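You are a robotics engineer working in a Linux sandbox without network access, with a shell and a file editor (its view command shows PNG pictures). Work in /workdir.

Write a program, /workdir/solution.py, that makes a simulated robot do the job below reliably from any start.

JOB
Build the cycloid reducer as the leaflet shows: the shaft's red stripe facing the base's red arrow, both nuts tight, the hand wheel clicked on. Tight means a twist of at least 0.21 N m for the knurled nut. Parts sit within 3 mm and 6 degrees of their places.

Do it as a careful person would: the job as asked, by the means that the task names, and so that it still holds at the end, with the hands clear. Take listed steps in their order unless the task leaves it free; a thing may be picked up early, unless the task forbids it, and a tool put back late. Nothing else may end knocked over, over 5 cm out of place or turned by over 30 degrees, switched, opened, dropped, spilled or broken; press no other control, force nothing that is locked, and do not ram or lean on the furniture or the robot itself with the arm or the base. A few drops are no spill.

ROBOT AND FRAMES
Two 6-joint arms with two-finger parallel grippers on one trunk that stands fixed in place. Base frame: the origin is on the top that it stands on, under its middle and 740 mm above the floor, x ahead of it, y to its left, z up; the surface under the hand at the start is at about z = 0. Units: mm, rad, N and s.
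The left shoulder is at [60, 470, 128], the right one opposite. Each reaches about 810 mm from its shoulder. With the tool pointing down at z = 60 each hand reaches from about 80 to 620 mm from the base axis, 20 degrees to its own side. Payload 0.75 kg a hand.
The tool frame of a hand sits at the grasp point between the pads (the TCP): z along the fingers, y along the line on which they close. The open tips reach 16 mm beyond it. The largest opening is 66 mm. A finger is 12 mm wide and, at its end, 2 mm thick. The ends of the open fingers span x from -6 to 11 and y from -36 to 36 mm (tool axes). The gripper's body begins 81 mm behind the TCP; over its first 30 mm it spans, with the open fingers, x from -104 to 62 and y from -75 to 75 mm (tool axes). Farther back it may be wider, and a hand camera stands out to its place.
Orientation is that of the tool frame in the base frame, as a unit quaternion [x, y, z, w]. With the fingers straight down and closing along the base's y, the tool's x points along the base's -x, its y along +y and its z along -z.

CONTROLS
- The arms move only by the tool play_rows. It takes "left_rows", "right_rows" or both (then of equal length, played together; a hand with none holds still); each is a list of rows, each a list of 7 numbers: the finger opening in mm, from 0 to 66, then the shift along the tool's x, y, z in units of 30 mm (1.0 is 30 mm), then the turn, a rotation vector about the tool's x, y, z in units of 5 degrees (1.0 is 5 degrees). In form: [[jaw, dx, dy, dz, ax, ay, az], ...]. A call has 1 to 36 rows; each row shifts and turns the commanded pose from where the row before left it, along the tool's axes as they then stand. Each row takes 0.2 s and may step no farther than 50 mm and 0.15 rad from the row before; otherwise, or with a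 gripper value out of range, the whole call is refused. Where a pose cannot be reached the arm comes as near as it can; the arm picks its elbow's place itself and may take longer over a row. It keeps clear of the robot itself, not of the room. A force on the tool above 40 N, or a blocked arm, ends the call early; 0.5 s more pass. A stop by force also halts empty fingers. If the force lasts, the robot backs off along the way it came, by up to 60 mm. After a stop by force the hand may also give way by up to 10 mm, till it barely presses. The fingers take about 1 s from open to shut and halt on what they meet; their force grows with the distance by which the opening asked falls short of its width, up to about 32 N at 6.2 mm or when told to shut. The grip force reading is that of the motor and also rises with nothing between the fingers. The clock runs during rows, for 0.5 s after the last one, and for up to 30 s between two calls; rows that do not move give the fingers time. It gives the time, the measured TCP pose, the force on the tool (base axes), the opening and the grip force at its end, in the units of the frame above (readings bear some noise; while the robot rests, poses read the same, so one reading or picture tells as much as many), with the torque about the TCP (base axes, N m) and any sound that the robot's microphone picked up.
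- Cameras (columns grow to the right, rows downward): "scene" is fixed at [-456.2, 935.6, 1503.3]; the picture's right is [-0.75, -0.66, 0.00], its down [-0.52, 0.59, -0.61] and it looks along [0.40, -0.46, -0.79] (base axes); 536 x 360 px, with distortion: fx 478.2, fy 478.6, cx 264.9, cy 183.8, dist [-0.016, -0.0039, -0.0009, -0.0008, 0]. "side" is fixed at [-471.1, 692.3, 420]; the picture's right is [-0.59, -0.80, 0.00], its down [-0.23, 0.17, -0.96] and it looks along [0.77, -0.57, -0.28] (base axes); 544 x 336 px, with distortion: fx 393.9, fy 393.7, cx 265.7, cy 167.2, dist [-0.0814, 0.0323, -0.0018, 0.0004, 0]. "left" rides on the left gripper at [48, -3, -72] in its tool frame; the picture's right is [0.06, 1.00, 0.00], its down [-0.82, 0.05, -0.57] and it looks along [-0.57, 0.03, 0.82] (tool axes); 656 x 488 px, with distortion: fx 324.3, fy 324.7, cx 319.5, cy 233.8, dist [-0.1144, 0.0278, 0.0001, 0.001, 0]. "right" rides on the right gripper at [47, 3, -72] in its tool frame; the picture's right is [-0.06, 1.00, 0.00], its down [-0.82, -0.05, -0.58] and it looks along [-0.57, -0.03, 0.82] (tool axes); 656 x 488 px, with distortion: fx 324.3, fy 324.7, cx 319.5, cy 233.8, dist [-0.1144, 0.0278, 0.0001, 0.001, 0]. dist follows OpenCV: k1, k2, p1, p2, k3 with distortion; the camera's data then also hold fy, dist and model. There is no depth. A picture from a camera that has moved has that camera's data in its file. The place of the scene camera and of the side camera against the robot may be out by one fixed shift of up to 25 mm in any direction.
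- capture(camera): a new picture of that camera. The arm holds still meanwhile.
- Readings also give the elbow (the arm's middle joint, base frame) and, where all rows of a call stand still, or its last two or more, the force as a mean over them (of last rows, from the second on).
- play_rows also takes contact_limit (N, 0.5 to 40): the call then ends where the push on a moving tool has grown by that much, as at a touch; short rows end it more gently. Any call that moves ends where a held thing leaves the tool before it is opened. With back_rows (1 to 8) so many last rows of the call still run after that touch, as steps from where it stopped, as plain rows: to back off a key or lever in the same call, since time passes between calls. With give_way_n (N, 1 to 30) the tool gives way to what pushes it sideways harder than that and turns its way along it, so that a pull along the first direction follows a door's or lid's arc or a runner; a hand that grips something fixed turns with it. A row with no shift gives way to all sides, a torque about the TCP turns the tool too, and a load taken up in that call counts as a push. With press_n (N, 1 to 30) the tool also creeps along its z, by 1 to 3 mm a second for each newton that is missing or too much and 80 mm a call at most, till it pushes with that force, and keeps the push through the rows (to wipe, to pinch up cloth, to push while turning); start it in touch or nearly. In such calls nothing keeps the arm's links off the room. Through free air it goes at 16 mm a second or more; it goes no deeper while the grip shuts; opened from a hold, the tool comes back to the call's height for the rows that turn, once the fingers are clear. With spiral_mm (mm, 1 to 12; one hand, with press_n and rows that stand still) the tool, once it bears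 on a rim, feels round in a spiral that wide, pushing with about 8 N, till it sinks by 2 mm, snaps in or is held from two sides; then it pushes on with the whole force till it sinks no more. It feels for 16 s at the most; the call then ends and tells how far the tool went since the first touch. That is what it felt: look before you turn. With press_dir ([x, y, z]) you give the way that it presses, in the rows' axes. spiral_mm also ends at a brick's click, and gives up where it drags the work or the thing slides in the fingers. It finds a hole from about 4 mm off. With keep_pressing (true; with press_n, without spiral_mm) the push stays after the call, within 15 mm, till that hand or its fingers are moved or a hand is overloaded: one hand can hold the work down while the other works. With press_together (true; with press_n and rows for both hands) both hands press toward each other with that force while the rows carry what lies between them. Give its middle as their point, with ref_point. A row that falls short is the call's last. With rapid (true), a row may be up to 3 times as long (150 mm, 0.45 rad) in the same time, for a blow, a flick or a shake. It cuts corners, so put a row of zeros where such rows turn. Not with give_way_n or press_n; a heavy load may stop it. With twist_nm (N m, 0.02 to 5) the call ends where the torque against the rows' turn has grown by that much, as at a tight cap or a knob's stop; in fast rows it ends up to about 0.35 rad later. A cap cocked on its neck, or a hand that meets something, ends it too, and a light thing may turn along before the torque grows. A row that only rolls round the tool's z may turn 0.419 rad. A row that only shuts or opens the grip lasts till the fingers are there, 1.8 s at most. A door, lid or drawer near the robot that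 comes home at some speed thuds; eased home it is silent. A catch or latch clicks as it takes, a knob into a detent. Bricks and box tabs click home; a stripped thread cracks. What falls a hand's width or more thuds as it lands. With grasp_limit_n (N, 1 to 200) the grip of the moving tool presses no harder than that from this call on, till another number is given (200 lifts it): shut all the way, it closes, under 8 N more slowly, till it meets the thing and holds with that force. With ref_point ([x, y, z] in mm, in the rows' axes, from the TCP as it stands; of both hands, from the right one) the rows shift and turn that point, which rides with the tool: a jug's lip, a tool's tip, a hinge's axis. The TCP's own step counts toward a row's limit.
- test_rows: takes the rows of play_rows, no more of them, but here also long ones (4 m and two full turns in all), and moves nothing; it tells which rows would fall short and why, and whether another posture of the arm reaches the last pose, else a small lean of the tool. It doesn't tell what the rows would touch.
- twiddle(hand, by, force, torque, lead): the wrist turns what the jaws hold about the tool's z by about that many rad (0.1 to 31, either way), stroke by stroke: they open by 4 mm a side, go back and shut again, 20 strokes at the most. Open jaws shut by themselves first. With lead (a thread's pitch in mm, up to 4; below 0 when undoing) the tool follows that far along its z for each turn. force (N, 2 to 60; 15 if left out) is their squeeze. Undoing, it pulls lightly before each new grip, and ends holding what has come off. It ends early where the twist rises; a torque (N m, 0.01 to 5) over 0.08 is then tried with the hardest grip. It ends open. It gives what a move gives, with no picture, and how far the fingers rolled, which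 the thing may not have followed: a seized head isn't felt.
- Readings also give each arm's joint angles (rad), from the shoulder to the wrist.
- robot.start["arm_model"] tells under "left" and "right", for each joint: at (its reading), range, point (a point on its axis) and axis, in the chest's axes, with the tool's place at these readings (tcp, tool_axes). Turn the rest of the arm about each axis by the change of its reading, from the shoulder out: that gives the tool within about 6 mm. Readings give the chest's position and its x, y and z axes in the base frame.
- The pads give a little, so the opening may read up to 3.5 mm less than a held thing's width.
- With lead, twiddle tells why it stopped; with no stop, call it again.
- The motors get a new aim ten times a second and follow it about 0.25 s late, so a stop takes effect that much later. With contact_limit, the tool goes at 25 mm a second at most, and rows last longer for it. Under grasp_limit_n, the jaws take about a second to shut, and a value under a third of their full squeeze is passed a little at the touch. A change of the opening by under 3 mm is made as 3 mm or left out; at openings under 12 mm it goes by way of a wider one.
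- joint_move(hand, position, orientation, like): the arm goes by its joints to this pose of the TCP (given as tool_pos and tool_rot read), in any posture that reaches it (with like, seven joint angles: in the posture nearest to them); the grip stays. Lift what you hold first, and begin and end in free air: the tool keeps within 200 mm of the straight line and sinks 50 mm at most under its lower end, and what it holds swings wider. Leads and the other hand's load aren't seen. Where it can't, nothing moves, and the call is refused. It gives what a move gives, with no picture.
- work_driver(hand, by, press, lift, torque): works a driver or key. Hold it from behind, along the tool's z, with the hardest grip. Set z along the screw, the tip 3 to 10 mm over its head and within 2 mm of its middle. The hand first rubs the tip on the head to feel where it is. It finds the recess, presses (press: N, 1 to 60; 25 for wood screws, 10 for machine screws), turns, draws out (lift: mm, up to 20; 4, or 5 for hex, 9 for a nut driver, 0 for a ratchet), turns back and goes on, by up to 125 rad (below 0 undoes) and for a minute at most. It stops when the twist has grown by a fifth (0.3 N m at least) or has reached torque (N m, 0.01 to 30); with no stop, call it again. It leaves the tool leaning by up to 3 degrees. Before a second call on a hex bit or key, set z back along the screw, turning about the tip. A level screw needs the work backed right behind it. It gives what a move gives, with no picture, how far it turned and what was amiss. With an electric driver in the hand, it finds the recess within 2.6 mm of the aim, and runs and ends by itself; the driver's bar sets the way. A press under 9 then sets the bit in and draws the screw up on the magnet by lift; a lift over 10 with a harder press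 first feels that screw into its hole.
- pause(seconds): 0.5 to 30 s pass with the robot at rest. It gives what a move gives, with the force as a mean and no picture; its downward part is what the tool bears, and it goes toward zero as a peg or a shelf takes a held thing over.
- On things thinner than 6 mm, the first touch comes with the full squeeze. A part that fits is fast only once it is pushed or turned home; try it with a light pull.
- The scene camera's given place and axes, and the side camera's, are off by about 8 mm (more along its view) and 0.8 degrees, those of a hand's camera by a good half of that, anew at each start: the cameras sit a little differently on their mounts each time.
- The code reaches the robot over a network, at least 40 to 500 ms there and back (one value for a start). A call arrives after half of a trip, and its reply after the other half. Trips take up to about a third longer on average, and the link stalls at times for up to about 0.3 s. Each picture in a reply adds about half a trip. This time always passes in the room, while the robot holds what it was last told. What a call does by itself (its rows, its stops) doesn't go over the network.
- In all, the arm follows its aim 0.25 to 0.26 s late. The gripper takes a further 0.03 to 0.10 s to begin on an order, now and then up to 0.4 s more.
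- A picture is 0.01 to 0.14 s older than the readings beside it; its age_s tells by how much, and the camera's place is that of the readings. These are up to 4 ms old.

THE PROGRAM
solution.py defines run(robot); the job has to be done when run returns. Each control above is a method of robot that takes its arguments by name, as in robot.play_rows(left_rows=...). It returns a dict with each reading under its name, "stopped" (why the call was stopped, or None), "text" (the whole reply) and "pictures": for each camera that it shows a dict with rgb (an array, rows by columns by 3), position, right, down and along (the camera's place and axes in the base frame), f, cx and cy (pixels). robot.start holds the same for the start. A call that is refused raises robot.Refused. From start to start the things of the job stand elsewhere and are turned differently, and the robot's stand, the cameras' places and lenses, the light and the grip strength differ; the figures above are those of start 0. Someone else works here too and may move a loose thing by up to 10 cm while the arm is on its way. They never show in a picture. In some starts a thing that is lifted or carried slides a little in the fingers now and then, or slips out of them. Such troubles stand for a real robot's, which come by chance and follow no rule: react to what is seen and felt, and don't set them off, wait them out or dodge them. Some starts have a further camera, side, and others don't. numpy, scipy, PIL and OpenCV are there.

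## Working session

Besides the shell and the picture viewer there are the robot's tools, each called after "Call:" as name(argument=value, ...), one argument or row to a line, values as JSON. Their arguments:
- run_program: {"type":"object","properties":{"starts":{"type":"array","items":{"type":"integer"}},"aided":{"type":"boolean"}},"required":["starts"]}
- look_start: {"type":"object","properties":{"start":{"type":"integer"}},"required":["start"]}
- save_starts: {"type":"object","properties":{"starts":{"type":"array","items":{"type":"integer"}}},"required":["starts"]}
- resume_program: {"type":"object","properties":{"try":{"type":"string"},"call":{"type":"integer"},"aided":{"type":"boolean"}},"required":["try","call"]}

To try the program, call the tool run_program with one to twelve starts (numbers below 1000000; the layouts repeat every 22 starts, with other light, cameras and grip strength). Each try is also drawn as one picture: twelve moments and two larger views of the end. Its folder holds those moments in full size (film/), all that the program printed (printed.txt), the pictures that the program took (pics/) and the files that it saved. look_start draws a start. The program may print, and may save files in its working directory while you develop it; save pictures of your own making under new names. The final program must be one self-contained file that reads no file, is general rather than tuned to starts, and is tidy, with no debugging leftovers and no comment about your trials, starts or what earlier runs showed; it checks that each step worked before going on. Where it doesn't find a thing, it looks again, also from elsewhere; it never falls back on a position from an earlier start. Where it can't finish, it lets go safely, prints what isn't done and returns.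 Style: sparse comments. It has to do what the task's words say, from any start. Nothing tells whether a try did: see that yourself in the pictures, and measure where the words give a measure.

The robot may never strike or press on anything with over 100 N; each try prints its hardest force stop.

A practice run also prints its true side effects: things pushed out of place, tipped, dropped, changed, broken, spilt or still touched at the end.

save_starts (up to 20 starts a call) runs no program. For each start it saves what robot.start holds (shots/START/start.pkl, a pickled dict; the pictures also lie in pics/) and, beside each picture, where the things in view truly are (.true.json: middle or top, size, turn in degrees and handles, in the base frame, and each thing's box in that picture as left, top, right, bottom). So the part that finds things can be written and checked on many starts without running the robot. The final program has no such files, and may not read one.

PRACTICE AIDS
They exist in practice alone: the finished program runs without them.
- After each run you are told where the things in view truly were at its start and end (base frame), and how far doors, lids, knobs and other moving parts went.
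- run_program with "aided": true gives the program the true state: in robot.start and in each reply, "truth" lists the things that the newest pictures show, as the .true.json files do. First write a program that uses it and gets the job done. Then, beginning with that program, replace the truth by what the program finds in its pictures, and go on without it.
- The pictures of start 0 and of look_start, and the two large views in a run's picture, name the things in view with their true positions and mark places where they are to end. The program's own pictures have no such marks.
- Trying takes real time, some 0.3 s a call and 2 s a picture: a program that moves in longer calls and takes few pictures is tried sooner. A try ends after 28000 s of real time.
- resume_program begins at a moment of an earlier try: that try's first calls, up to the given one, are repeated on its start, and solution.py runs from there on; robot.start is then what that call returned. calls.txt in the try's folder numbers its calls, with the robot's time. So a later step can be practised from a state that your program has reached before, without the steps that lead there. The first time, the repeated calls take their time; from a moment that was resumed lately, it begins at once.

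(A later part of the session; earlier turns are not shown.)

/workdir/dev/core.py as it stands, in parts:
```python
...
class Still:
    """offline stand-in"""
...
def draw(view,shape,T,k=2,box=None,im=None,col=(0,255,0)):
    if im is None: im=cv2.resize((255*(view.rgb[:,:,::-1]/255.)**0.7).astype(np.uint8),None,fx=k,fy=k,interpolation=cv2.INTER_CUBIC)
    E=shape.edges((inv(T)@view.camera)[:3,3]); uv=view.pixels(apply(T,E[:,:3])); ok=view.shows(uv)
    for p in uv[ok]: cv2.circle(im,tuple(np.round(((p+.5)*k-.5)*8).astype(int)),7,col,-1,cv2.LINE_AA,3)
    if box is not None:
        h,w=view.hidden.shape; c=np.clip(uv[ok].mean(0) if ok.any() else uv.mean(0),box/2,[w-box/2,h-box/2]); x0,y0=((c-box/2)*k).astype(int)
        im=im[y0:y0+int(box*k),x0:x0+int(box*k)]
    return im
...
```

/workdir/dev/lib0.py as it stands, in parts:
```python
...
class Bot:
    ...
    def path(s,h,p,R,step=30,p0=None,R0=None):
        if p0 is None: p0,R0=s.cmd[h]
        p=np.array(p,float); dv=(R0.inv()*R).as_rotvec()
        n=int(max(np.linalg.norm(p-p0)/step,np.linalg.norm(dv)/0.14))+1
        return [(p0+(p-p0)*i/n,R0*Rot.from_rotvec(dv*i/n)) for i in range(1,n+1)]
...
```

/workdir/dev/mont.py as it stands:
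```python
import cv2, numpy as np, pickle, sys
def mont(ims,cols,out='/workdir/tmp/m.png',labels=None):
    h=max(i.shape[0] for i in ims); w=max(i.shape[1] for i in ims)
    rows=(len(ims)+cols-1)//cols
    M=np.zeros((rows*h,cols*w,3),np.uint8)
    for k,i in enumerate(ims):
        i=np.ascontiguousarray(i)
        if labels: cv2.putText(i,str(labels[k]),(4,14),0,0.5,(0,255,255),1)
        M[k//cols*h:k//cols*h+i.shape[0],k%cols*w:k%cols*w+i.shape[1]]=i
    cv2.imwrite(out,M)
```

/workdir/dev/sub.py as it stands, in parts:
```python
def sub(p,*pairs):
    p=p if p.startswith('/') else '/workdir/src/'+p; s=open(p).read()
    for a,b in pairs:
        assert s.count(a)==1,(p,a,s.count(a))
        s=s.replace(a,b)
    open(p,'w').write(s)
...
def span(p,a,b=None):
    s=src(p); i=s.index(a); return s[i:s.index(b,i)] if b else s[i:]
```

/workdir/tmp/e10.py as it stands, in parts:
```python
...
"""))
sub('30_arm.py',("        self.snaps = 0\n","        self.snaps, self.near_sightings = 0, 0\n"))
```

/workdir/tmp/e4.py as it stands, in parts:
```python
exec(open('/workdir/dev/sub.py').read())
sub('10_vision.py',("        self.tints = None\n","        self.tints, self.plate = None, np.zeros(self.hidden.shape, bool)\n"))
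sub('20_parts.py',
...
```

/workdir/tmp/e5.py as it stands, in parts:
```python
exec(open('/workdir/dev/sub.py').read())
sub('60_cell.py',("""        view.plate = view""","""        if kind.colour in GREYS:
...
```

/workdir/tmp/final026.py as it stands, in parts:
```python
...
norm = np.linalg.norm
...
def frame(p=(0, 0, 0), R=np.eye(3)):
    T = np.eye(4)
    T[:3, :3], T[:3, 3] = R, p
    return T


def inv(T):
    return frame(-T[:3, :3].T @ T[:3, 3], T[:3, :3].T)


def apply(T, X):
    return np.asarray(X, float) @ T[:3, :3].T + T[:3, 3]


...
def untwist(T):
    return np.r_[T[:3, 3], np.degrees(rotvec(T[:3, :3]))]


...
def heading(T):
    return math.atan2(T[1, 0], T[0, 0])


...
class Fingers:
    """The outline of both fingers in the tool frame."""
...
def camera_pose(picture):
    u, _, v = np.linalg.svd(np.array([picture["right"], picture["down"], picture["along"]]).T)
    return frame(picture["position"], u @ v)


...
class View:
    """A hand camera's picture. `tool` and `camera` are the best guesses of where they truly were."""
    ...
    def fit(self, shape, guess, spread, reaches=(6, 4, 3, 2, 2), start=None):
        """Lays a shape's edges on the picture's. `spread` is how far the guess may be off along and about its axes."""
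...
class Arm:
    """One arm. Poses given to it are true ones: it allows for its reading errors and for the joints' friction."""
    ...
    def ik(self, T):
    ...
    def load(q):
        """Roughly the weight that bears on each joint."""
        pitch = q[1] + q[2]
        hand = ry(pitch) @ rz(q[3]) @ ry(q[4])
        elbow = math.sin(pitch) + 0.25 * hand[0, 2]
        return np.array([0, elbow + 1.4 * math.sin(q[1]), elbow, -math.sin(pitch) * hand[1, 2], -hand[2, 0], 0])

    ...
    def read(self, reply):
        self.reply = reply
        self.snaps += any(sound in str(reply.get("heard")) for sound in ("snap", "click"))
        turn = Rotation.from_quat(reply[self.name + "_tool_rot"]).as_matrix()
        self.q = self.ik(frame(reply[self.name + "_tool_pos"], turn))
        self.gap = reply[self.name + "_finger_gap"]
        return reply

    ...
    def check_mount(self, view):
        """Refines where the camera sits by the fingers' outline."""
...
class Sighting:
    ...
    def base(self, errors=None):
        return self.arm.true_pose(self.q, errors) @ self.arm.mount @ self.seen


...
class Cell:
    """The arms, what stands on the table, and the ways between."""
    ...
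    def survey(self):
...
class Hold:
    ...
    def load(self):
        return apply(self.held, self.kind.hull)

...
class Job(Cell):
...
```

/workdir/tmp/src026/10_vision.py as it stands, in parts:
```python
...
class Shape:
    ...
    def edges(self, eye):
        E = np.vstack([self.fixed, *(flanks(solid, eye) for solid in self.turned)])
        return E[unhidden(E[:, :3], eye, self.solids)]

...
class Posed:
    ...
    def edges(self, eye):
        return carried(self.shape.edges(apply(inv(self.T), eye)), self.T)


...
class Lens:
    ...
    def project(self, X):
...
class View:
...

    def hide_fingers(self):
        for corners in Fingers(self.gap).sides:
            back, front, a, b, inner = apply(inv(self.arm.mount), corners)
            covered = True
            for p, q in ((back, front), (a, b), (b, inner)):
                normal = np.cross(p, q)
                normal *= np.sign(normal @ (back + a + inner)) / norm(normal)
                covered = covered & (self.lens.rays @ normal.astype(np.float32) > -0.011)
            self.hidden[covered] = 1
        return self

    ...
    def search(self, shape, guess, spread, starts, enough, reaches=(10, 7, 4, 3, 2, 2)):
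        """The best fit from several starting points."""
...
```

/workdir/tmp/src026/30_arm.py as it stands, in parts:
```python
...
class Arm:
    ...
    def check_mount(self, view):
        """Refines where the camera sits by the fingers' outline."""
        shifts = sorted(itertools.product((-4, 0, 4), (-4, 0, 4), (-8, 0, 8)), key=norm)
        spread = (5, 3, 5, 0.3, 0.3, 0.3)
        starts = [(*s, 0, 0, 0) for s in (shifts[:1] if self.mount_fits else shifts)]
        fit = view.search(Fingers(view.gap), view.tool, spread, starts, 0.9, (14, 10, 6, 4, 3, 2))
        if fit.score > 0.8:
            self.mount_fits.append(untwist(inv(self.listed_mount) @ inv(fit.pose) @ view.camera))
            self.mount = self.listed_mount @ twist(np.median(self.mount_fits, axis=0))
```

```bash
cd /workdir && python -c "
import cv2,sys; sys.path.insert(0,'dev')
from mont import mont
N=[319,326,337,347,357,367]
mont([cv2.resize(cv2.imread(f'runs/026_start158/pics/{n}_left.png'),None,fx=.7,fy=.7) for n in N],3,labels=N)
import json
for n in N: j=json.load(open(f'runs/026_start158/pics/{n}_left.json')); print(n,j['position'],j['along'],j['right'])
"; sed -n 280,296p runs/026_start158/calls.txt; ls runs/026_start158/film
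```

```text
319 [45.4, 297.1, 128.0] [0.0047, -0.5382, -0.8428] [0.9992, 0.0363, -0.0176]
326 [46.8, 288.4, 131.6] [0.007, -0.5382, -0.8428] [0.9989, 0.0422, -0.0187]
337 [75.6, 281.7, 128.0] [-0.2819, -0.47, -0.8364] [0.8803, -0.4735, -0.0307]
347 [14.8, 277.2, 130.7] [0.2962, -0.4585, -0.8379] [0.8483, 0.5295, 0.0101]
357 [-0.4, 257.3, 130.2] [0.4987, -0.2412, -0.8326] [0.4716, 0.8814, 0.0271]
367 [103.5, 259.5, 128.4] [-0.4993, -0.2689, -0.8236] [0.5237, -0.851, -0.0395]
280 605.9 s play_rows
281 605.9 s capture
282 610.9 s play_rows
283 615.9 s play_rows
284 616.0 s capture
285 621.5 s play_rows
286 626.0 s play_rows
287 626.0 s capture
288 630.9 s play_rows
289 635.9 s play_rows
290 636.0 s capture
291 638.0 s play_rows
292 639.4 s play_rows
293 641.0 s play_rows
294 641.8 s joint_move
295 647.2 s play_rows
296 651.6 s play_rows
00_0s.png
01_37s.png
02_62s.png
03_131s.png
04_174s.png
05_227s.png
06_285s.png
07_366s.png
08_452s.png
09_560s.png
10_657s.png
11_803s.png
```

View /workdir/tmp/m.png

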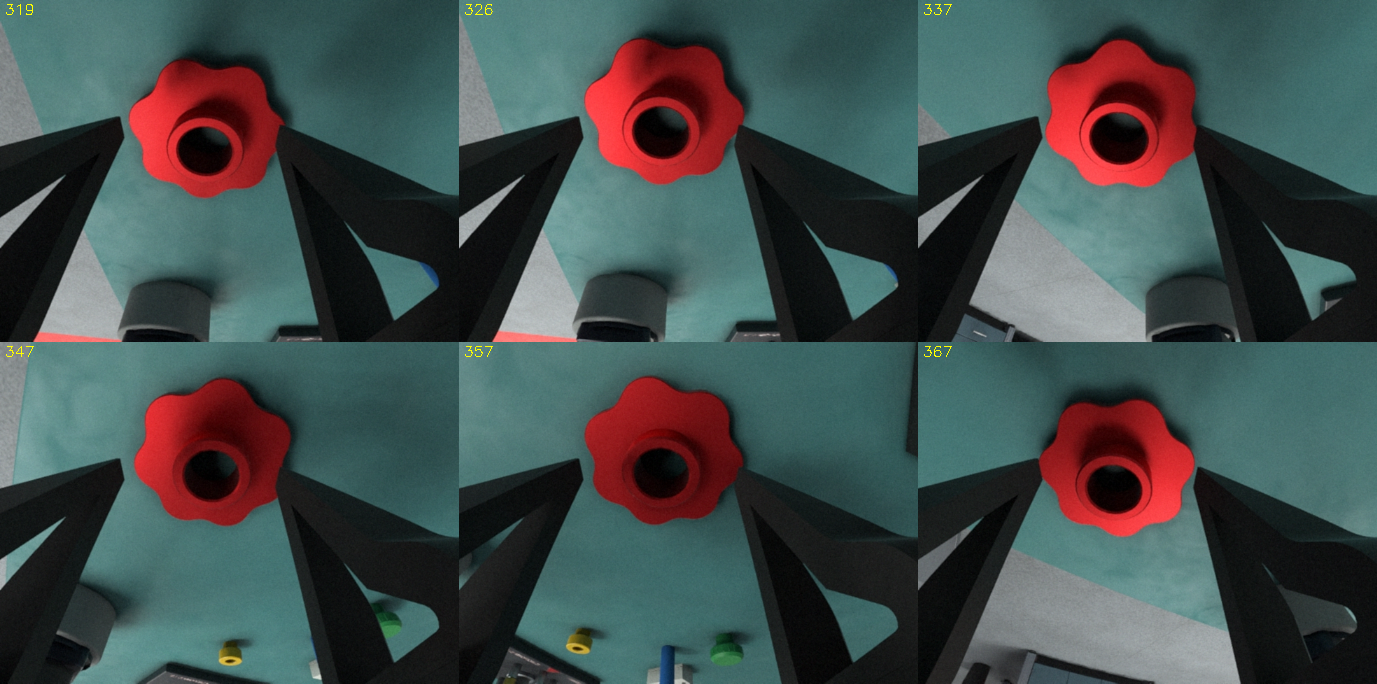

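```bash
cd /workdir && grep -n "" runs/026_start163/calls.txt | sed -n '325,420p' | awk '{printf "%s %s %s | ", $2,$3,$4}' ; echo; ls runs/026_start163/pics | grep png | tr '\n' ' ' | cut -c1-2600
```

```text
673.3 s play_rows | 673.4 s capture | 675.1 s play_rows | 676.9 s play_rows | 681.8 s play_rows | 687.6 s play_rows | 687.7 s capture | 690.6 s play_rows | 692.3 s play_rows | 693.7 s play_rows | 695.1 s play_rows | 696.1 s play_rows | 701.2 s play_rows | 701.3 s capture | 703.2 s play_rows | 704.8 s play_rows | 704.9 s capture | 706.9 s play_rows | 708.3 s play_rows | 709.7 s play_rows | 711.1 s play_rows | 712.6 s play_rows | 714.0 s play_rows | 715.8 s play_rows | 715.9 s capture | 718.4 s play_rows | 718.5 s capture | 721.1 s play_rows | 721.2 s capture | 739.0 s play_rows | 739.1 s capture | 740.8 s joint_move | 743.1 s play_rows | 744.9 s play_rows | 745.8 s joint_move | 748.0 s play_rows | 748.1 s capture | 755.4 s play_rows | 760.5 s play_rows | 760.5 s capture | 766.6 s play_rows | 766.7 s capture | 774.8 s play_rows | 774.9 s capture | 781.0 s play_rows | 781.1 s capture | 787.1 s play_rows | 792.2 s play_rows | 792.3 s capture | 798.1 s play_rows | 802.5 s play_rows | 802.6 s capture | 807.4 s play_rows | 807.5 s capture | 812.3 s play_rows | 816.7 s play_rows | 816.8 s capture | 822.1 s play_rows | 826.7 s play_rows | 826.8 s capture | 833.1 s play_rows | 833.2 s capture | 839.6 s play_rows | 844.1 s play_rows | 844.2 s capture | 849.6 s play_rows | 853.0 s play_rows | 853.1 s capture | 858.1 s play_rows | 861.9 s play_rows | 862.0 s capture | 866.6 s play_rows | 874.0 s play_rows | 874.1 s capture | 883.2 s play_rows | 889.8 s play_rows | 889.9 s capture | 898.1 s play_rows | 900.3 s play_rows | 900.5 s capture | 904.7 s play_rows | 904.8 s capture | 909.9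 s play_rows | 914.9 s play_rows | 915.0 s capture | 920.8 s play_rows | 920.9 s capture | 929.6 s play_rows | 929.7 s capture | 938.3 s play_rows | 938.4 s capture | 946.7 s play_rows | 946.8 s capture | 952.8 s play_rows | 952.9 s capture | 961.0 s play_rows | 
000_left.png 000_right.png 000_scene.png 000_side.png 006_left.png 008_left.png 011_left.png 013_left.png 016_left.png 019_left.png 021_left.png 026_right.png 028_right.png 031_right.png 033_right.png 036_right.png 039_right.png 041_right.png 045_left.png 051_left.png 057_left.png 062_left.png 068_left.png 072_left.png 074_left.png 076_left.png 081_left.png 084_left.png 091_left.png 100_left.png 102_left.png 107_left.png 112_left.png 118_left.png 120_left.png 126_right.png 134_right.png 142_right.png 144_right.png 147_right.png 153_left.png 160_left.png 164_left.png 166_left.png 172_right.png 177_right.png 186_right.png 188_right.png 192_right.png 199_right.png 204_right.png 206_right.png 211_right.png 216_right.png 221_right.png 223_right.png 228_right.png 235_right.png 244_left.png 252_left.png 261_left.png 263_left.png 268_left.png 277_left.png 282_left.png 289_left.png 292_left.png 296_left.png 298_left.png 305_left.png 308_left.png 313_left.png 321_left.png 323_left.png 327_left.png 335_left.png 343_left.png 345_left.png 350_left.png 357_left.png 363_left.png 365_left.png 371_right.png 378_right.png 381_right.png 389_right.png 391_right.png 393_right.png 396_right.png 402_right.png 405_left.png 407_left.png 409_left.png 412_left.png 415_right.png 418_left.png 420_left.png 423_right.png 427_left.png 429_left.png 432_right.png 435_left.png 438_right.png 442_left.png 445_right.png 448_left.png 450_right.png 454_left.png 456_right.png 458_right.png 460_right.png 462_left.png 464_left.png 466_left.png 469_left.png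 472_right.png 475_left.png 477_left.png 480_right.png 483_left.png 486_left.png 489_right.png 492_left.png 495_right.png 498_left.png 502_right.png 505_left.png 507_right.png 510_left.png 512_right.png 514_right.png 516_right.png 518_left.png 521_left.png 523_left.png 525_left.png 528_right.png 531_left.png 533_left.png 536_right.png 540_left.png 542_left.png 545_right.png 548_left.png 551_right.png 554_left.png 558_right.png 561_left.png 563_right.png 566_left.png 568_right.png 570_right.png 572_right.png 574_left.png 576_left.png 579_left.png 581_left.png 584_right.png 587_left.png 589_left.png 592_right.png 595_left.png 597_left.png 600_right.png 604_left.png 607_right.png 610_left.png 613_right.png 616_left.png 618_right.png 621_left.png 623_right.png 626_right.png 628_right.png 630_left.png 632_left.png 634_left.png 636_left.png 639_right.png 642_left.png 644_left.png 647_right.png 651_left.png 653_left.png 656_right.png 659_left.png 662_right.png 665_left.png 668_right.png 671_left.png 673_right.png 677_left.png 679_right.png 681_right.pn
```

View /workdir/runs/026_start163/film.png

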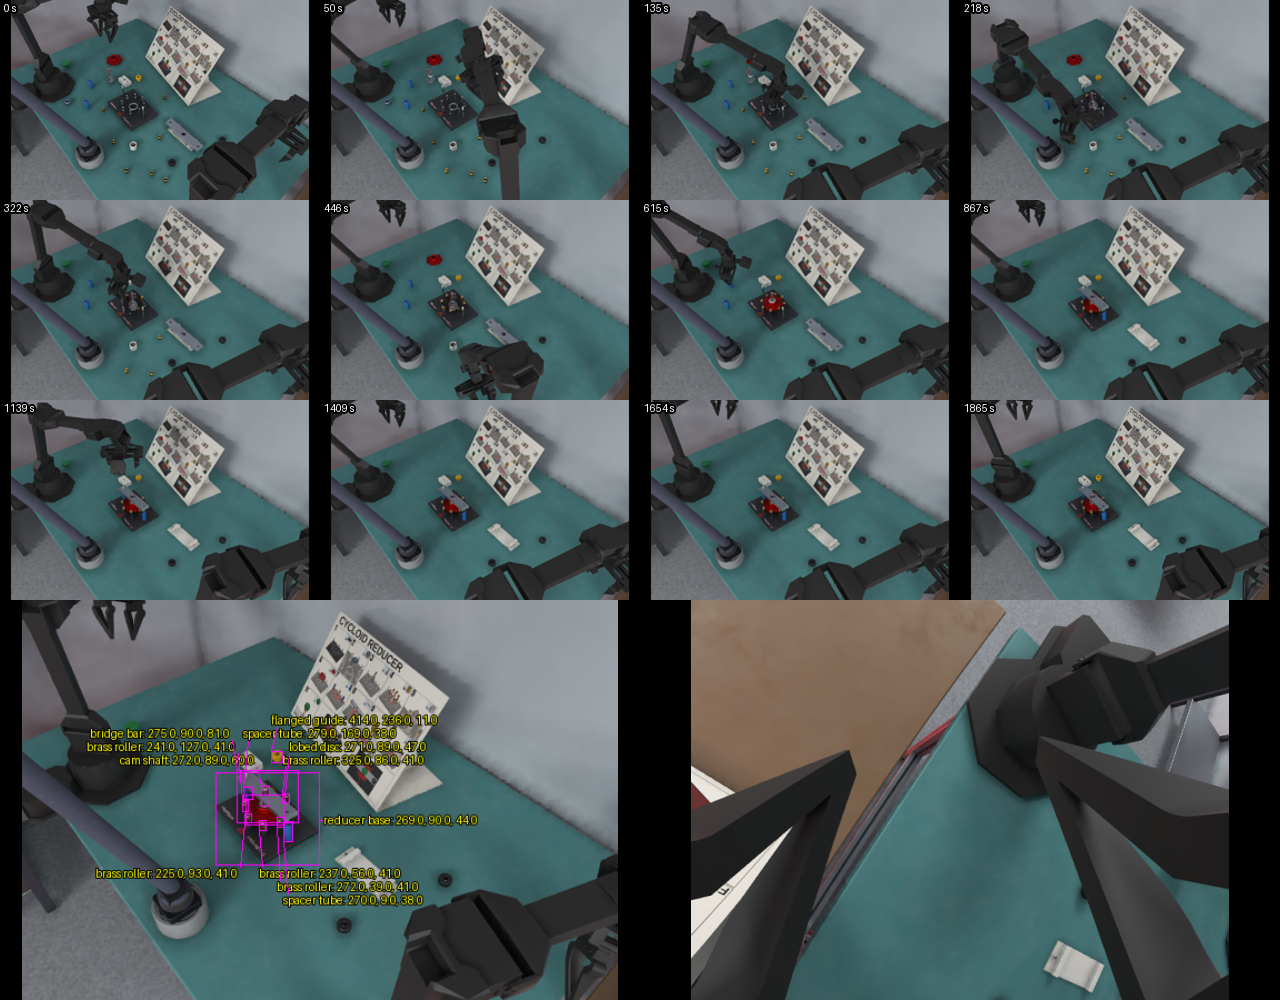

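Call:
save_starts(
  starts=[158,163],
)

```text
shots/158: start.pkl, pics/000_scene.true.json, pics/000_right.true.json, pics/000_left.true.json, pics/000_side.true.json
shots/163: start.pkl, pics/000_scene.true.json, pics/000_right.true.json, pics/000_left.true.json, pics/000_side.true.json
```

```bash
cd /workdir && python -c "
import cv2,sys,numpy as np; sys.path.insert(0,'dev')
from mont import mont
N=[371,378,381,389,391,393,396,402]
g=lambda i:(255*(i/255.)**.7).astype('uint8')
mont([g(cv2.imread(f'runs/026_start163/pics/{n}_right.png')[40:400]) for n in N],2,labels=N)
import json
for n in N: j=json.load(open(f'runs/026_start163/pics/{n}_right.json')); print(n,j['position'],j['along'],j['right'])
"
```

```text
371 [333.7, -258.2, 123.4] [0.0526, 0.8244, -0.5635] [-0.998, 0.0625, -0.0016]
378 [261.5, 26.5, 189.4] [0.0969, 0.8276, -0.5528] [-0.9927, 0.1203, 0.0061]
381 [261.6, 26.7, 164.2] [0.0942, 0.8172, -0.5687] [-0.9932, 0.1162, 0.0025]
389 [261.7, 30.2, 156.4] [0.1046, 0.8225, -0.5591] [-0.9915, 0.1302, 0.0062]
391 [262.8, 25.7, 142.8] [0.1044, 0.8692, -0.4834] [-0.9928, 0.1199, 0.0012]
393 [262.6, 17.3, 130.4] [0.1084, 0.9338, -0.3411] [-0.9929, 0.1185, 0.009]
396 [262.1, 17.1, 125.6] [0.1152, 0.9415, -0.3166] [-0.9923, 0.1235, 0.006]
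402 [265.3, 9.5, 193.1] [0.1186, 0.9739, -0.1939] [-0.9921, 0.1238, 0.0153]
```

View /workdir/tmp/m.png

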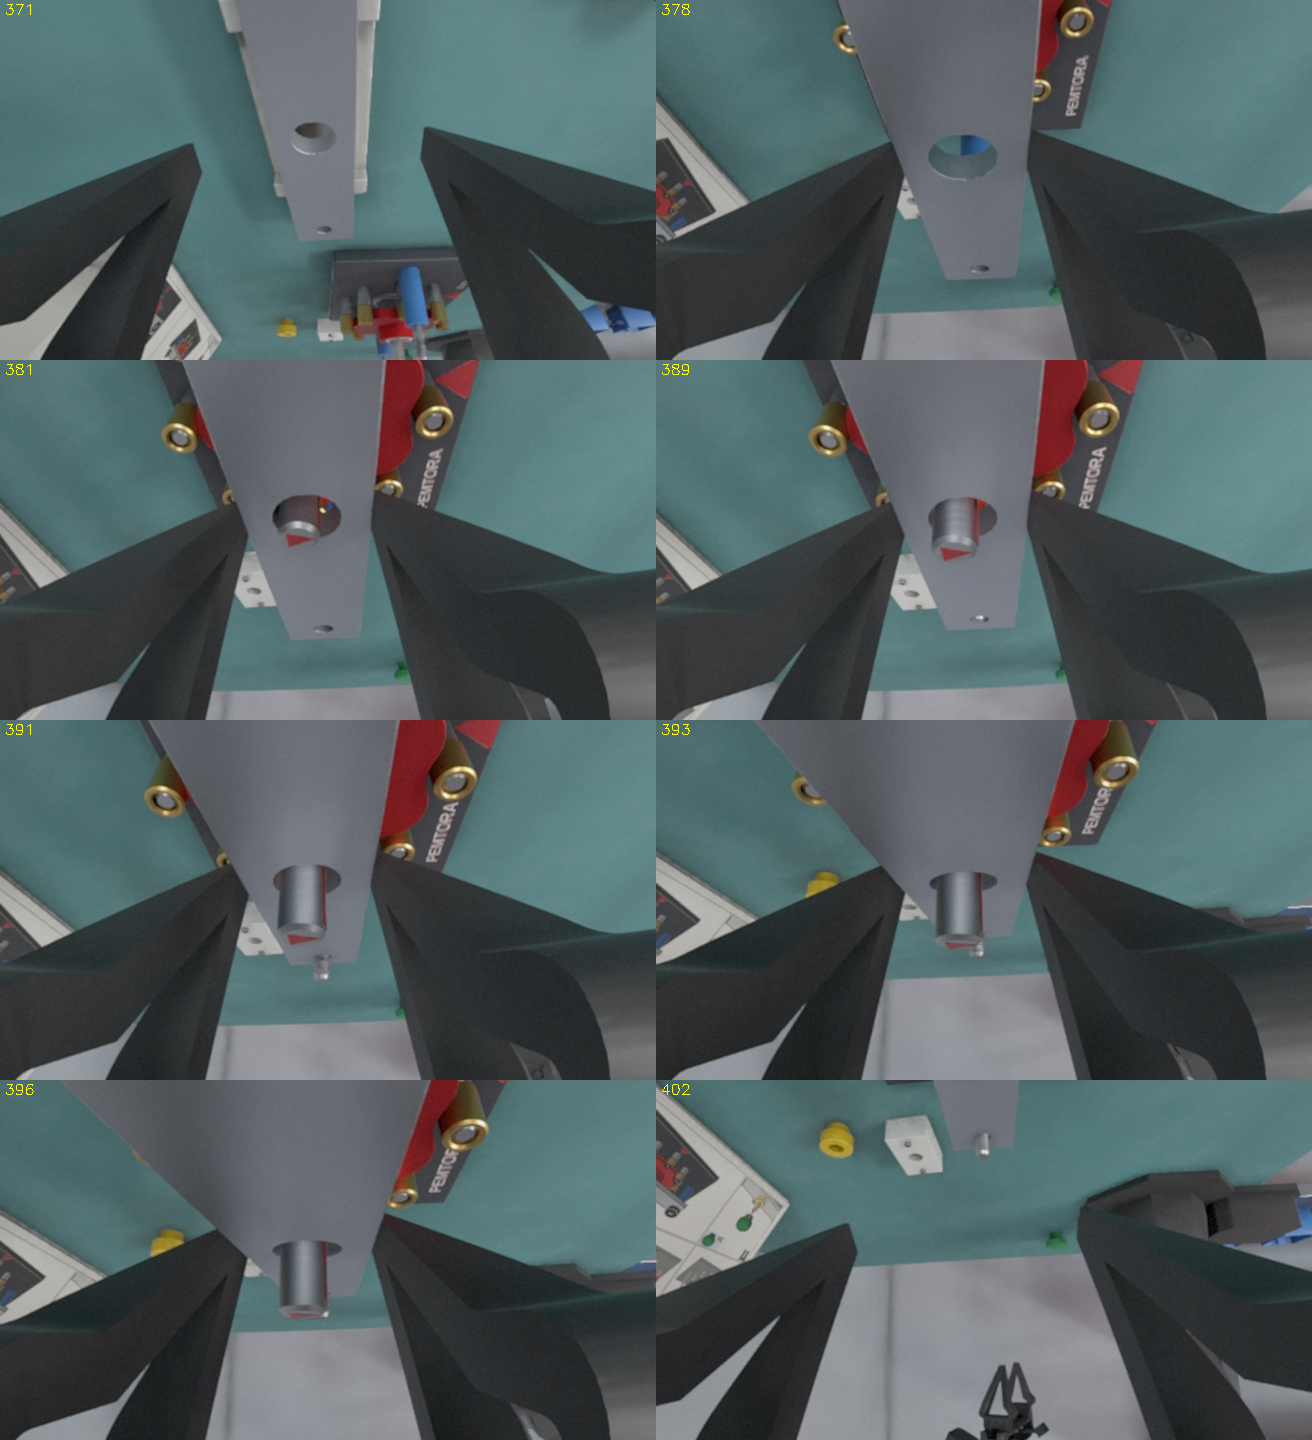

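```bash
cd /workdir && cat > dev/frompics.py <<'EOF'
"""job state of a final-file run, rebuilt from its pictures"""
exec(open('/workdir/dev/core.py').read())
import json
def picture(folder,n):
    f=glob.glob(f'{folder}/pics/{n:03d}_*.json')[0]; p=json.load(open(f)); p['rgb']=cv2.imread(f[:-4]+'png')[:,:,::-1].copy(); return f.split('_')[-1][:-5],p
def numbers(folder): return sorted(int(f.split('/')[-1].split('_')[0]) for f in glob.glob(folder+'/pics/*.png') if '/000_' not in f)
def view_of(job,folder,n,gap=66.):
    h,p=picture(folder,n); arm=[a for a in job.arms if a.name==h][0]
    arm.q=arm.ik(camera_pose(p)@inv(arm.listed_mount)); arm.gap=gap; return View(arm,p)
def surveyed(folder):
    s=int(folder.split('start')[-1]); job=Job(Still(pickle.load(open(f'/workdir/shots/{s}/start.pkl','rb')))); N=numbers(folder)
    tr,lk=Cell.travel,Arm.look; Cell.travel=lambda *a,**k:None
    def look(arm):
        v=view_of(job,folder,N.pop(0)); assert v.arm is arm; return v
    Arm.look=look
    try: job.survey()
    finally: Cell.travel,Arm.look=tr,lk
    return job
EOF
cat > tmp/b1.py <<'EOF'
exec(open('/workdir/dev/frompics.py').read())
F=sys.argv[1]; job=surveyed(F)
print('base',job.base[:3,3],math.degrees(heading(job.base)))
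for a in job.arms: print(a.name,np.degrees(a.errors),untwist(inv(a.listed_mount)@a.mount),a.near_sightings)
for s in job.sightings: print(s.arm.name,round(s.score,2),untwist(inv(job.base)@s.base()),s.q)
r=job.robot; job.robot=None
for a in job.arms: a.robot=None
job.mishaps=None
class P(pickle.Pickler):
    def persistent_id(s,o):
        if isinstance(o,Kind): return o.name
P(open('/workdir/tmp/job_'+F.split('start')[-1]+'.pkl','wb')).dump(job)
EOF
export OMP_NUM_THREADS=1 OPENBLAS_NUM_THREADS=1; (python tmp/b1.py runs/026_start158 > tmp/d0.txt 2>&1 & python tmp/b1.py runs/026_start163 > tmp/d1.txt 2>&1; wait); cat tmp/d0.txt; grep -v found tmp/d1.txt
```

```text
found bush [ 396.16 -103.33] 1.0 lean 0.0
found stand [352.93  62.04] 1.0 lean 0.0
found roller [ 175.73 -366.53] 0.92 lean 0.0
found nut [ 429.05 -286.33] 0.9 lean 0.0
found nut [ 232.42 -502.34] 0.9 lean 0.0
found roller [ 107.23 -171.88] 0.88 lean 0.0
found roller [345.28 -20.41] 0.88 lean 0.0
found guide [196.6   28.76] 0.85 lean 0.0
found bearing [400.97 -53.61] 0.83 lean 0.0
found tube [277.25 100.23] 0.83 lean 0.0
found wheel [283.61 178.11] 0.83 lean 0.0
found roller [ 233.52 -305.15] 0.83 lean 0.0
found tube [291.07 260.83] 0.82 lean 0.0
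found roller [ 397.6  -235.45] 0.8 lean 0.0
found roller [ 269.6  -351.69] 0.78 lean 0.0
found roller [ 114.22 -232.88] 0.77 lean 0.0
found bar [ 338.03 -365.45] 0.76 lean 0.0
found roller [ 498.98 -440.43] 0.69 lean 0.0
found shaft [439.04 139.94] 0.66 lean 0.0
found disc [ 45.28 227.81] 0.8 lean 0.0
base [ 253.07 -154.41    0.  ] 179.14937420599878
left [-1.04 -0.4  -1.8   0.94  0.52 -3.23 -0.18 -0.04  1.42  2.48] [10.55 -6.98 20.61 -0.13 -0.13  0.25] 2
right [-0.5   0.21 -0.12 -0.48  0.45  0.92 -0.1   0.    0.77  0.22] [-0.03 -1.54 -3.68  0.13  0.02  0.14] 2
left 0.86 [-0.12 -0.05  0.12  0.94  0.49  0.3 ] [-1.11  0.58  0.71  0.23  2.14  0.55]
left 0.79 [-0.26 -0.05  0.37  0.9   0.02  0.15] [-1.23  0.01  1.49  0.16  1.98  0.58]
left 0.87 [ 1.13  3.12 -0.24  0.06  0.01  0.03] [-1.25  0.98  0.44 -0.02  1.6   0.05]
left 0.88 [-1.69 -0.36  0.12 -0.73 -0.11  0.01] [-1.31  0.98  0.51 -0.02  1.19 -1.2 ]
right 0.86 [-0.32  0.23  0.48 -0.19  0.02 -0.05] [ 1.11  0.57  0.72 -0.23  2.13 -0.54]
right 0.97 [-0.97 -0.38 -0.32 -0.16  0.11 -0.03] [ 1.24 -0.01  1.47 -0.17  1.98 -0.56]
right 0.89 [ 0.42  0.37 -0.01 -0.04 -0.32  0.06] [ 0.7   0.44  0.94 -0.31  2.07 -0.82]
right 0.88 [-0.1   0.2   0.84 -0.26  0.31 -0.17] [ 0.22 -0.16  1.63 -0.42  1.75 -1.43]
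right 0.88 [-0.12  0.12 -0.46  0.11  0.07  0.02] [ 1.03  0.02  1.77  0.01  1.35 -0.02]
right 0.92 [ 1.36 -1.02  0.19 -0.1  -0.3  -0.  ] [1.14 0.21 1.56 0.   1.37 1.28]
base [281.82  90.87   0.  ] -94.5028154948592
left [ 0.32 -0.03 -0.29 -3.54 -2.67 -0.77 -0.05 -0.02 -0.   -0.22] [-1.2   4.22 -8.82  0.12  0.29 -0.23] 2
right [-1.02 -0.12  0.07 -0.24  1.22 -0.35 -0.02  0.08  0.03  0.1 ] [ 3.76 -1.67  4.29 -0.02 -0.62  0.55] 2
left 0.89 [-0.2   1.22 -0.64  0.6   0.27 -0.02] [-1.11  0.57  0.72  0.23  2.13  0.54]
left 0.91 [ 0.45  0.33 -0.73  0.4  -0.   -0.05] [-1.23 -0.01  1.48  0.25  2.03  0.55]
left 0.91 [-0.44 -0.01  0.97  0.34  0.14 -0.1 ] [-0.7   0.44  0.95  0.39  2.12  0.83]
left 0.91 [-0.33  0.03  0.52 -0.04  0.14  0.12] [-1.05  0.26  1.51  0.07  1.43  0.01]
left 0.95 [ 0.31 -0.4  -0.09 -0.26  0.14  0.16] [-1.13  0.44  1.26  0.06  1.5  -1.27]
right 0.87 [-0.11 -0.07 -0.54  0.26  0.14 -0.16] [ 1.12  0.58  0.71 -0.23  2.14 -0.54]
right 0.86 [-0.26  0.07 -0.15 -0.06  0.14  0.15] [ 1.24 -0.01  1.46 -0.18  1.95 -0.57]
right 0.89 [-0.51  0.14 -0.02 -0.03 -0.11 -0.01] [1.21 0.89 0.52 0.   1.71 0.01]
right 0.93 [ 0.16 -0.1   0.18 -0.06 -0.07 -0.04] [1.28 0.92 0.49 0.   1.45 1.27]
```

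```bash
cd /workdir && cat > tmp/b2.py <<'EOF'
exec(open('/workdir/dev/frompics.py').read())
F='runs/026_start158'
start=pickle.load(open('shots/158/start.pkl','rb'))
job=Job(Still(start)); a=job.arms[0]; print(a.mount_fits, start['left_finger_gap'])
v=View(a,start['pictures']['left']); ims=[draw(v,Fingers(66),v.tool,k=1)]
m=a.mount; a.mount=a.listed_mount; ims[0]=draw(v,Fingers(66),v.tool,k=1,im=ims[0],col=(0,0,255))
shifts = sorted(itertools.product((-4, 0, 4), (-4, 0, 4), (-8, 0, 8)), key=norm)
for s in shifts:
    f=v.fit(Fingers(66),v.tool,(5,3,5,.3,.3,.3),(14,10,6,4,3,2),(*s,0,0,0)); print(s,f.x,round(f.score,2))
a.mount=m
for n in numbers(F)[:7]:
    v=view_of(job,F,n); a.check_mount(v); print(n,a.mount_fits[-1:],len(a.mount_fits)); ims.append(draw(v,Fingers(66),v.tool,k=1))
mont(ims[:4],2)
EOF
python tmp/b2.py
```

```text
[] 66.0
(0, 0, 0) [ 1.26 -0.96  0.75  0.01 -0.    0.01] 0.1
(-4, 0, 0) [-4.84 -1.84  1.12 -0.01  0.03  0.01] 0.24
(0, -4, 0) [ 1.84 -7.48 -9.75 -0.43 -0.02  1.26] 0.64
(0, 4, 0) [ 2.7   2.86 -0.53 -0.02 -0.    0.01] 0.09
(4, 0, 0) [ 2.69  0.97 -2.08 -0.01 -0.    0.01] 0.1
(-4, -4, 0) [-1.38 -5.95 -4.62 -0.01 -0.02  0.11] 0.41
(-4, 4, 0) [-4.08  2.83 -5.61  0.   -0.01 -0.01] 0.24
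(4, -4, 0) [  5.47  -5.32 -16.03   0.08   0.04  -0.05] 0.44
(4, 4, 0) [ 4.05  6.08 -1.75  0.03 -0.01 -0.07] 0.04
(0, 0, -8) [  3.99  -5.64 -20.66   0.09   0.01  -0.04] 0.46
(0, 0, 8) [ 1.4   0.25  1.29  0.   -0.    0.01] 0.08
(-4, 0, -8) [-4.57  0.77 -2.12 -0.02 -0.    0.04] 0.23
(-4, 0, 8) [-5.   -3.62  3.3   0.01  0.03 -0.  ] 0.39
(0, -4, -8) [ 0.66 -7.32 -9.23  0.03 -0.    0.07] 0.46
(0, -4, 8) [-1.09 -5.45  4.16 -0.01  0.    0.04] 0.31
(0, 4, -8) [-4.04  2.81 -5.73  0.   -0.01 -0.02] 0.22
(0, 4, 8) [ 1.79  2.13  1.79  0.01 -0.01 -0.02] 0.08
(4, 0, -8) [ 1.93 -0.45 -0.92  0.   -0.   -0.  ] 0.1
(4, 0, 8) [ 4.92 -1.45  4.38 -0.01 -0.    0.01] 0.06
(-4, -4, -8) [-4.5  -3.94  2.2  -0.01  0.01  0.02] 0.41
(-4, -4, 8) [  4.65  -9.85 -17.96   0.1    0.01   0.24] 0.63
(-4, 4, -8) [-4.46  3.91 -5.61  0.01 -0.01 -0.03] 0.24
(-4, 4, 8) [-0.39  1.72  1.31 -0.01  0.   -0.01] 0.03
(4, -4, -8) [  3.83  -6.8  -12.19   0.09   0.05  -0.04] 0.44
(4, -4, 8) [ 2.8  -6.98  8.84  0.    0.03  0.01] 0.19
(4, 4, -8) [ 4.9   4.59 -5.86  0.01 -0.03 -0.02] 0.08
(4, 4, 8) [ 5.34  1.51  0.92  0.02 -0.01 -0.02] 0.04
6 [array([10.47, -6.93, 20.58, -0.1 , -0.11,  0.21])] 1
8 [array([10.56, -6.99, 20.68, -0.13, -0.15,  0.26])] 2
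11 [array([10.56, -6.99, 20.68, -0.13, -0.15,  0.26])] 2
13 [array([10.56, -6.99, 20.68, -0.13, -0.15,  0.26])] 2
16 [array([10.56, -6.99, 20.68, -0.13, -0.15,  0.26])] 2
19 [array([10.56, -6.99, 20.64, -0.14, -0.15,  0.25])] 3
21 [array([10.56, -6.99, 20.64, -0.14, -0.15,  0.25])] 3
```

View /workdir/tmp/m.png

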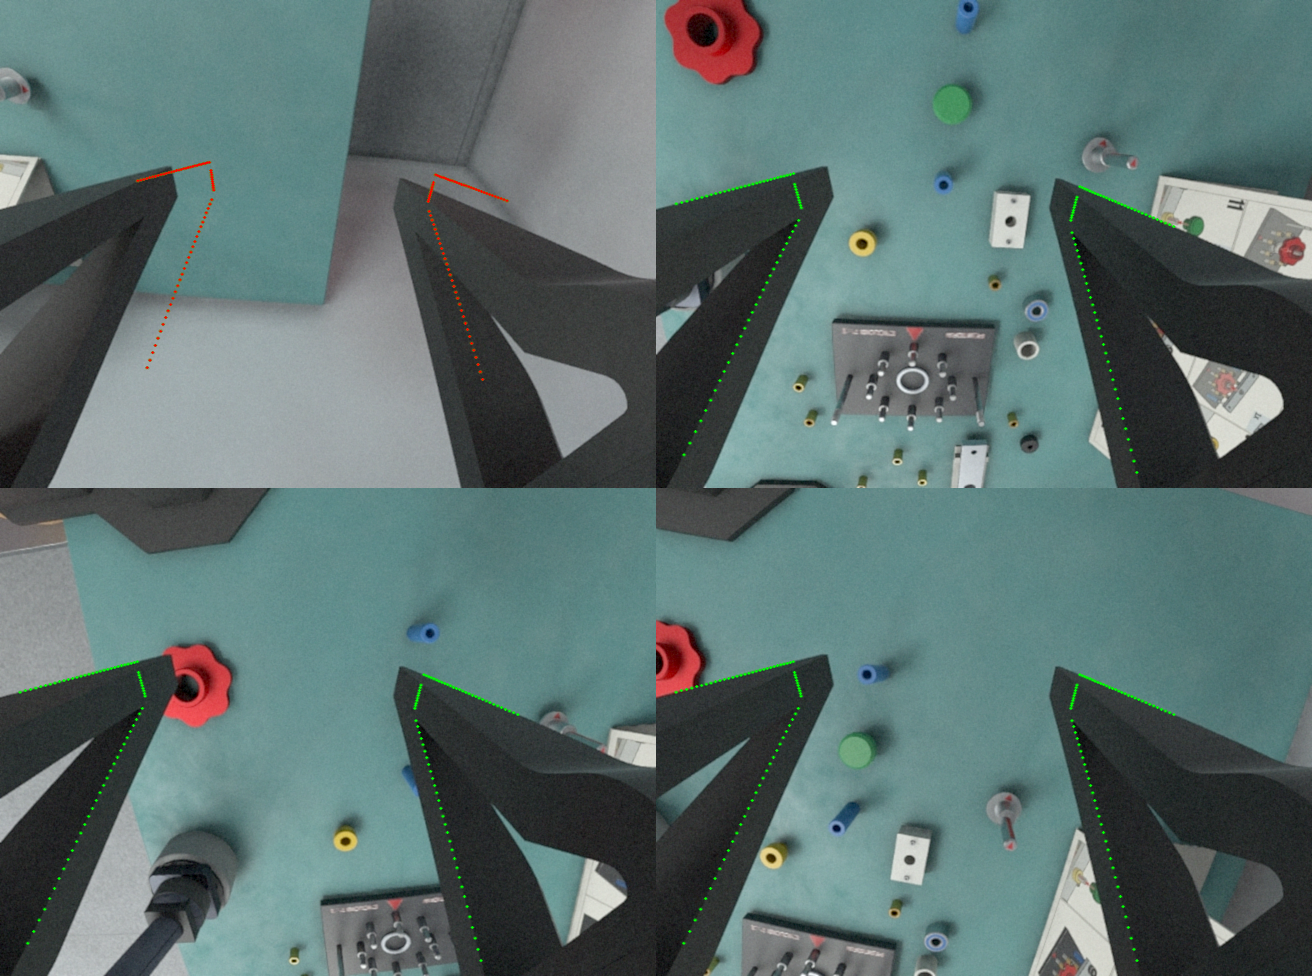

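Call:
save_starts(
  starts=[500,501,502,503,504,505,506,507,508,509,510,511,512,513,514,515,516,517,518,519],
)

```text
shots/500: start.pkl, pics/000_scene.true.json, pics/000_right.true.json, pics/000_left.true.json, pics/000_side.true.json
shots/501: start.pkl, pics/000_scene.true.json, pics/000_right.true.json, pics/000_left.true.json, pics/000_side.true.json
shots/502: start.pkl, pics/000_scene.true.json, pics/000_right.true.json, pics/000_left.true.json, pics/000_side.true.json
shots/503: start.pkl, pics/000_scene.true.json, pics/000_right.true.json, pics/000_left.true.json, pics/000_side.true.json
shots/504: start.pkl, pics/000_scene.true.json, pics/000_right.true.json, pics/000_left.true.json, pics/000_side.true.json
shots/505: start.pkl, pics/000_scene.true.json, pics/000_right.true.json, pics/000_left.true.json, pics/000_side.true.json
shots/506: start.pkl, pics/000_scene.true.json, pics/000_right.true.json, pics/000_left.true.json, pics/000_side.true.json
shots/507: start.pkl, pics/000_scene.true.json, pics/000_right.true.json, pics/000_left.true.json, pics/000_side.true.json
shots/508: start.pkl, pics/000_scene.true.json, pics/000_right.true.json, pics/000_left.true.json, pics/000_side.true.json
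shots/509: start.pkl, pics/000_scene.true.json, pics/000_right.true.json, pics/000_left.true.json, pics/000_side.true.json
shots/510: start.pkl, pics/000_scene.true.json, pics/000_right.true.json, pics/000_left.true.json, pics/000_side.true.json
shots/511: start.pkl, pics/000_scene.true.json, pics/000_right.true.json, pics/000_left.true.json, pics/000_side.true.json
shots/512: start.pkl, pics/000_scene.true.json, pics/000_right.true.json, pics/000_left.true.json, pics/000_side.true.json
shots/513: start.pkl, pics/000_scene.true.json, pics/000_right.true.json, pics/000_left.true.json, pics/000_side.true.json
shots/514: start.pkl, pics/000_scene.true.json, pics/000_right.true.json, pics/000_left.true.json, pics/000_side.true.json
shots/515: start.pkl, pics/000_scene.true.json, pics/000_right.true.json, pics/000_left.true.json, pics/000_side.true.json
shots/516: start.pkl, pics/000_scene.true.json, pics/000_right.true.json, pics/000_left.true.json, pics/000_side.true.json
shots/517: start.pkl, pics/000_scene.true.json, pics/000_right.true.json, pics/000_left.true.json, pics/000_side.true.json
shots/518: start.pkl, pics/000_scene.true.json, pics/000_right.true.json, pics/000_left.true.json, pics/000_side.true.json
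shots/519: start.pkl, pics/000_scene.true.json, pics/000_right.true.json, pics/000_left.true.json, pics/000_side.true.json
```

```bash
cd /workdir && cat > tmp/ed.py <<'EOF'
exec(open('/workdir/dev/sub.py').read())
sub('30_arm.py',
(span('30_arm.py','        shifts = sorted(itertools.product((-4, 0, 4)','        if fit.score > 0.8:'),
'''        on, beside = (Fingers(view.gap + wider).edges(None)[:, :3] for wider in (4, -4))
        tool, camera = view.tool, inv(self.mount)

        def contrast(shift):
            return view.brightness(apply(camera, beside + shift)) - view.brightness(apply(camera, on + shift))

        shifts = [(0, 0, 0)] if self.mount_fits else itertools.product(range(-15, 16, 3), range(-18, 19, 2), range(-20, 21, 4))
        starts = [(*shift, 0, 0, 0) for shift in sorted(shifts, key=contrast, reverse=True)[:15]]
        fit = view.search(Fingers(view.gap), tool, (5, 3, 5, 0.3, 0.3, 0.3), starts, 0.9, (10, 6, 4, 3, 2))
'''))
sub('10_vision.py',
('''    def hide_fingers(self):''','''    def brightness(self, X):
        """The picture's mean at points given in the camera's frame."""
        uv = self.lens.project(X)[None].astype(np.float32)
        return cv2.remap(self.soft, uv, None, cv2.INTER_LINEAR, borderMode=cv2.BORDER_REPLICATE).mean()

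    def hide_fingers(self):'''))
EOF
python tmp/ed.py; cat > tmp/b3.py <<'EOF'
exec(open('/workdir/dev/core.py').read())
S={}
for f in sorted(glob.glob('shots/*/start.pkl')): S[int(f.split('/')[1])]=pickle.load(open(f,'rb'))
if not __import__('os').path.exists('tmp/starts.pkl'):
    X={}
    for f in sorted(glob.glob('runs/*/log.pkl')):
        n=int(f.split('start')[1].split('/')[0])
        if n in X or n in S: continue
        try: d=pickle.load(open(f,'rb'))
        except Exception: continue
        if not d.get('base') and d['start']['time_s']<1: X[n]=d['start']
    pickle.dump(X,open('tmp/starts.pkl','wb'))
S.update(pickle.load(open('tmp/starts.pkl','rb')))
M=[]
for n,s in sorted(S.items()):
    for h in('left','right'):
        t=time.time(); a=Arm(Still(s),h); t=time.time()-t; v=View(a,s['pictures'][h])
        f=v.fit(Fingers(a.gap),v.tool,(5,3,5,.3,.3,.3),(3,2))
        on,be=(Fingers(a.gap+w).edges(None)[:,:3] for w in(4,-4)); c=v.brightness(apply(inv(a.mount),be))-v.brightness(apply(inv(a.mount),on))
        M.append([n,h=='left',len(a.mount_fits),f.score,c,*untwist(inv(a.listed_mount)@a.mount),t])
M=np.array(M); print(len(M),'none',M[M[:,2]==0]); G=M[M[:,2]>0]; print(G.mean(0),G.std(0),G.min(0),G.max(0),sep='\n'); print(G[np.argsort(G[:,4])[:6]]); print(G[np.argsort(-norm(G[:,5:8],axis=1))[:8]]); print(G[np.argsort(G[:,3])[:6]])
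EOF
export OMP_NUM_THREADS=1 OPENBLAS_NUM_THREADS=1; time python tmp/b3.py
```

```text
192 none [[  6.     1.     0.     0.1    1.09   0.     0.     0.     0.     0.     0.     0.41]
 [  9.     1.     0.     0.24   0.66   0.     0.     0.     0.     0.     0.     0.46]
 [ 23.     1.     0.     0.25   0.83   0.     0.     0.     0.     0.     0.     0.48]
 [ 89.     1.     0.     0.11  -0.02   0.     0.     0.     0.     0.     0.     0.47]
 [ 94.     1.     0.     0.26   0.01   0.     0.     0.     0.     0.     0.     0.51]
 [ 99.     0.     0.     0.42   0.37   0.     0.     0.     0.     0.     0.     0.51]
 [106.     1.     0.     0.06   0.93   0.     0.     0.     0.     0.     0.     0.56]
 [119.     1.     0.     0.04   0.3    0.     0.     0.     0.     0.     0.     0.5 ]
 [507.     1.     0.     0.09   0.53   0.     0.     0.     0.     0.     0.     0.58]]
[165.55   0.48   1.     0.96   1.4    0.16  -0.3   -0.22   0.01   0.04  -0.03   0.41]
[185.21   0.5    0.     0.02   0.37   2.78   2.98   5.51   0.16   0.27   0.27   0.06]
[  0.     0.     1.     0.85   0.08  -6.13  -8.89 -15.52  -0.41  -0.54  -0.68   0.3 ]
[519.     1.     1.     1.     2.62  10.54  10.21  14.98   0.47   0.63   0.66   0.62]
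[[  3.     0.     1.     0.99   0.08  -0.55  -4.44   5.58  -0.28  -0.34  -0.03   0.33]
 [ 25.     0.     1.     0.97   0.25   4.04  -1.56   0.05  -0.3   -0.03   0.32   0.54]
 [509.     0.     1.     0.99   0.44   3.68   0.86   3.68   0.06  -0.48   0.34   0.58]
 [124.     0.     1.     0.97   0.72   2.58  -2.31   5.24  -0.14   0.03  -0.03   0.4 ]
 [146.     1.     1.     0.98   0.73   2.56  -4.72  -6.05   0.02   0.63  -0.27   0.41]
 [146.     0.     1.     0.89   0.78   0.31  -1.2    0.05   0.14   0.05  -0.07   0.5 ]]
[[ 17.     0.     1.     0.98   1.87   0.82   1.71 -15.52   0.04  -0.22  -0.01   0.33]
 [ 42.     0.     1.     0.91   2.16  -0.26   2.62  14.98  -0.15  -0.12  -0.05   0.39]
 [ 11.     0.     1.     0.96   2.12  -3.75   1.25  12.23   0.02  -0.37   0.29   0.33]
 [111.     1.     1.     0.96   0.82   0.28   2.17 -12.61  -0.15   0.28  -0.53   0.47]
 [152.     0.     1.     0.95   1.8   -3.53  10.21  -5.67  -0.09   0.01   0.28   0.47]
 [ 96.     0.     1.     0.99   1.73   0.87   5.    10.88   0.02  -0.14   0.11   0.37]
 [115.     0.     1.     0.93   1.53   1.62   1.22  11.66   0.06  -0.13   0.13   0.36]
 [ 44.     1.     1.     0.99   1.04   1.56  -2.79 -11.19   0.1    0.34  -0.49   0.46]]
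[[141.     1.     1.     0.85   1.66  -3.29   0.    -0.78   0.06   0.42  -0.25   0.54]
 [163.     0.     1.     0.86   0.98   3.35  -1.72   4.39  -0.05  -0.39   0.52   0.53]
 [517.     1.     1.     0.89   1.03   3.43  -0.68   4.23   0.22   0.5    0.19   0.5 ]
 [146.     0.     1.     0.89   0.78   0.31  -1.2    0.05   0.14   0.05  -0.07   0.5 ]
 [516.     0.     1.     0.89   2.62  -5.01   1.26  -5.08   0.31  -0.31   0.26   0.5 ]
 [515.     0.     1.     0.91   1.07   2.26  -3.17  -3.15   0.17   0.03   0.1    0.43]]
real	1m25.900s
user	1m18.249s
sys	0m3.292s
```

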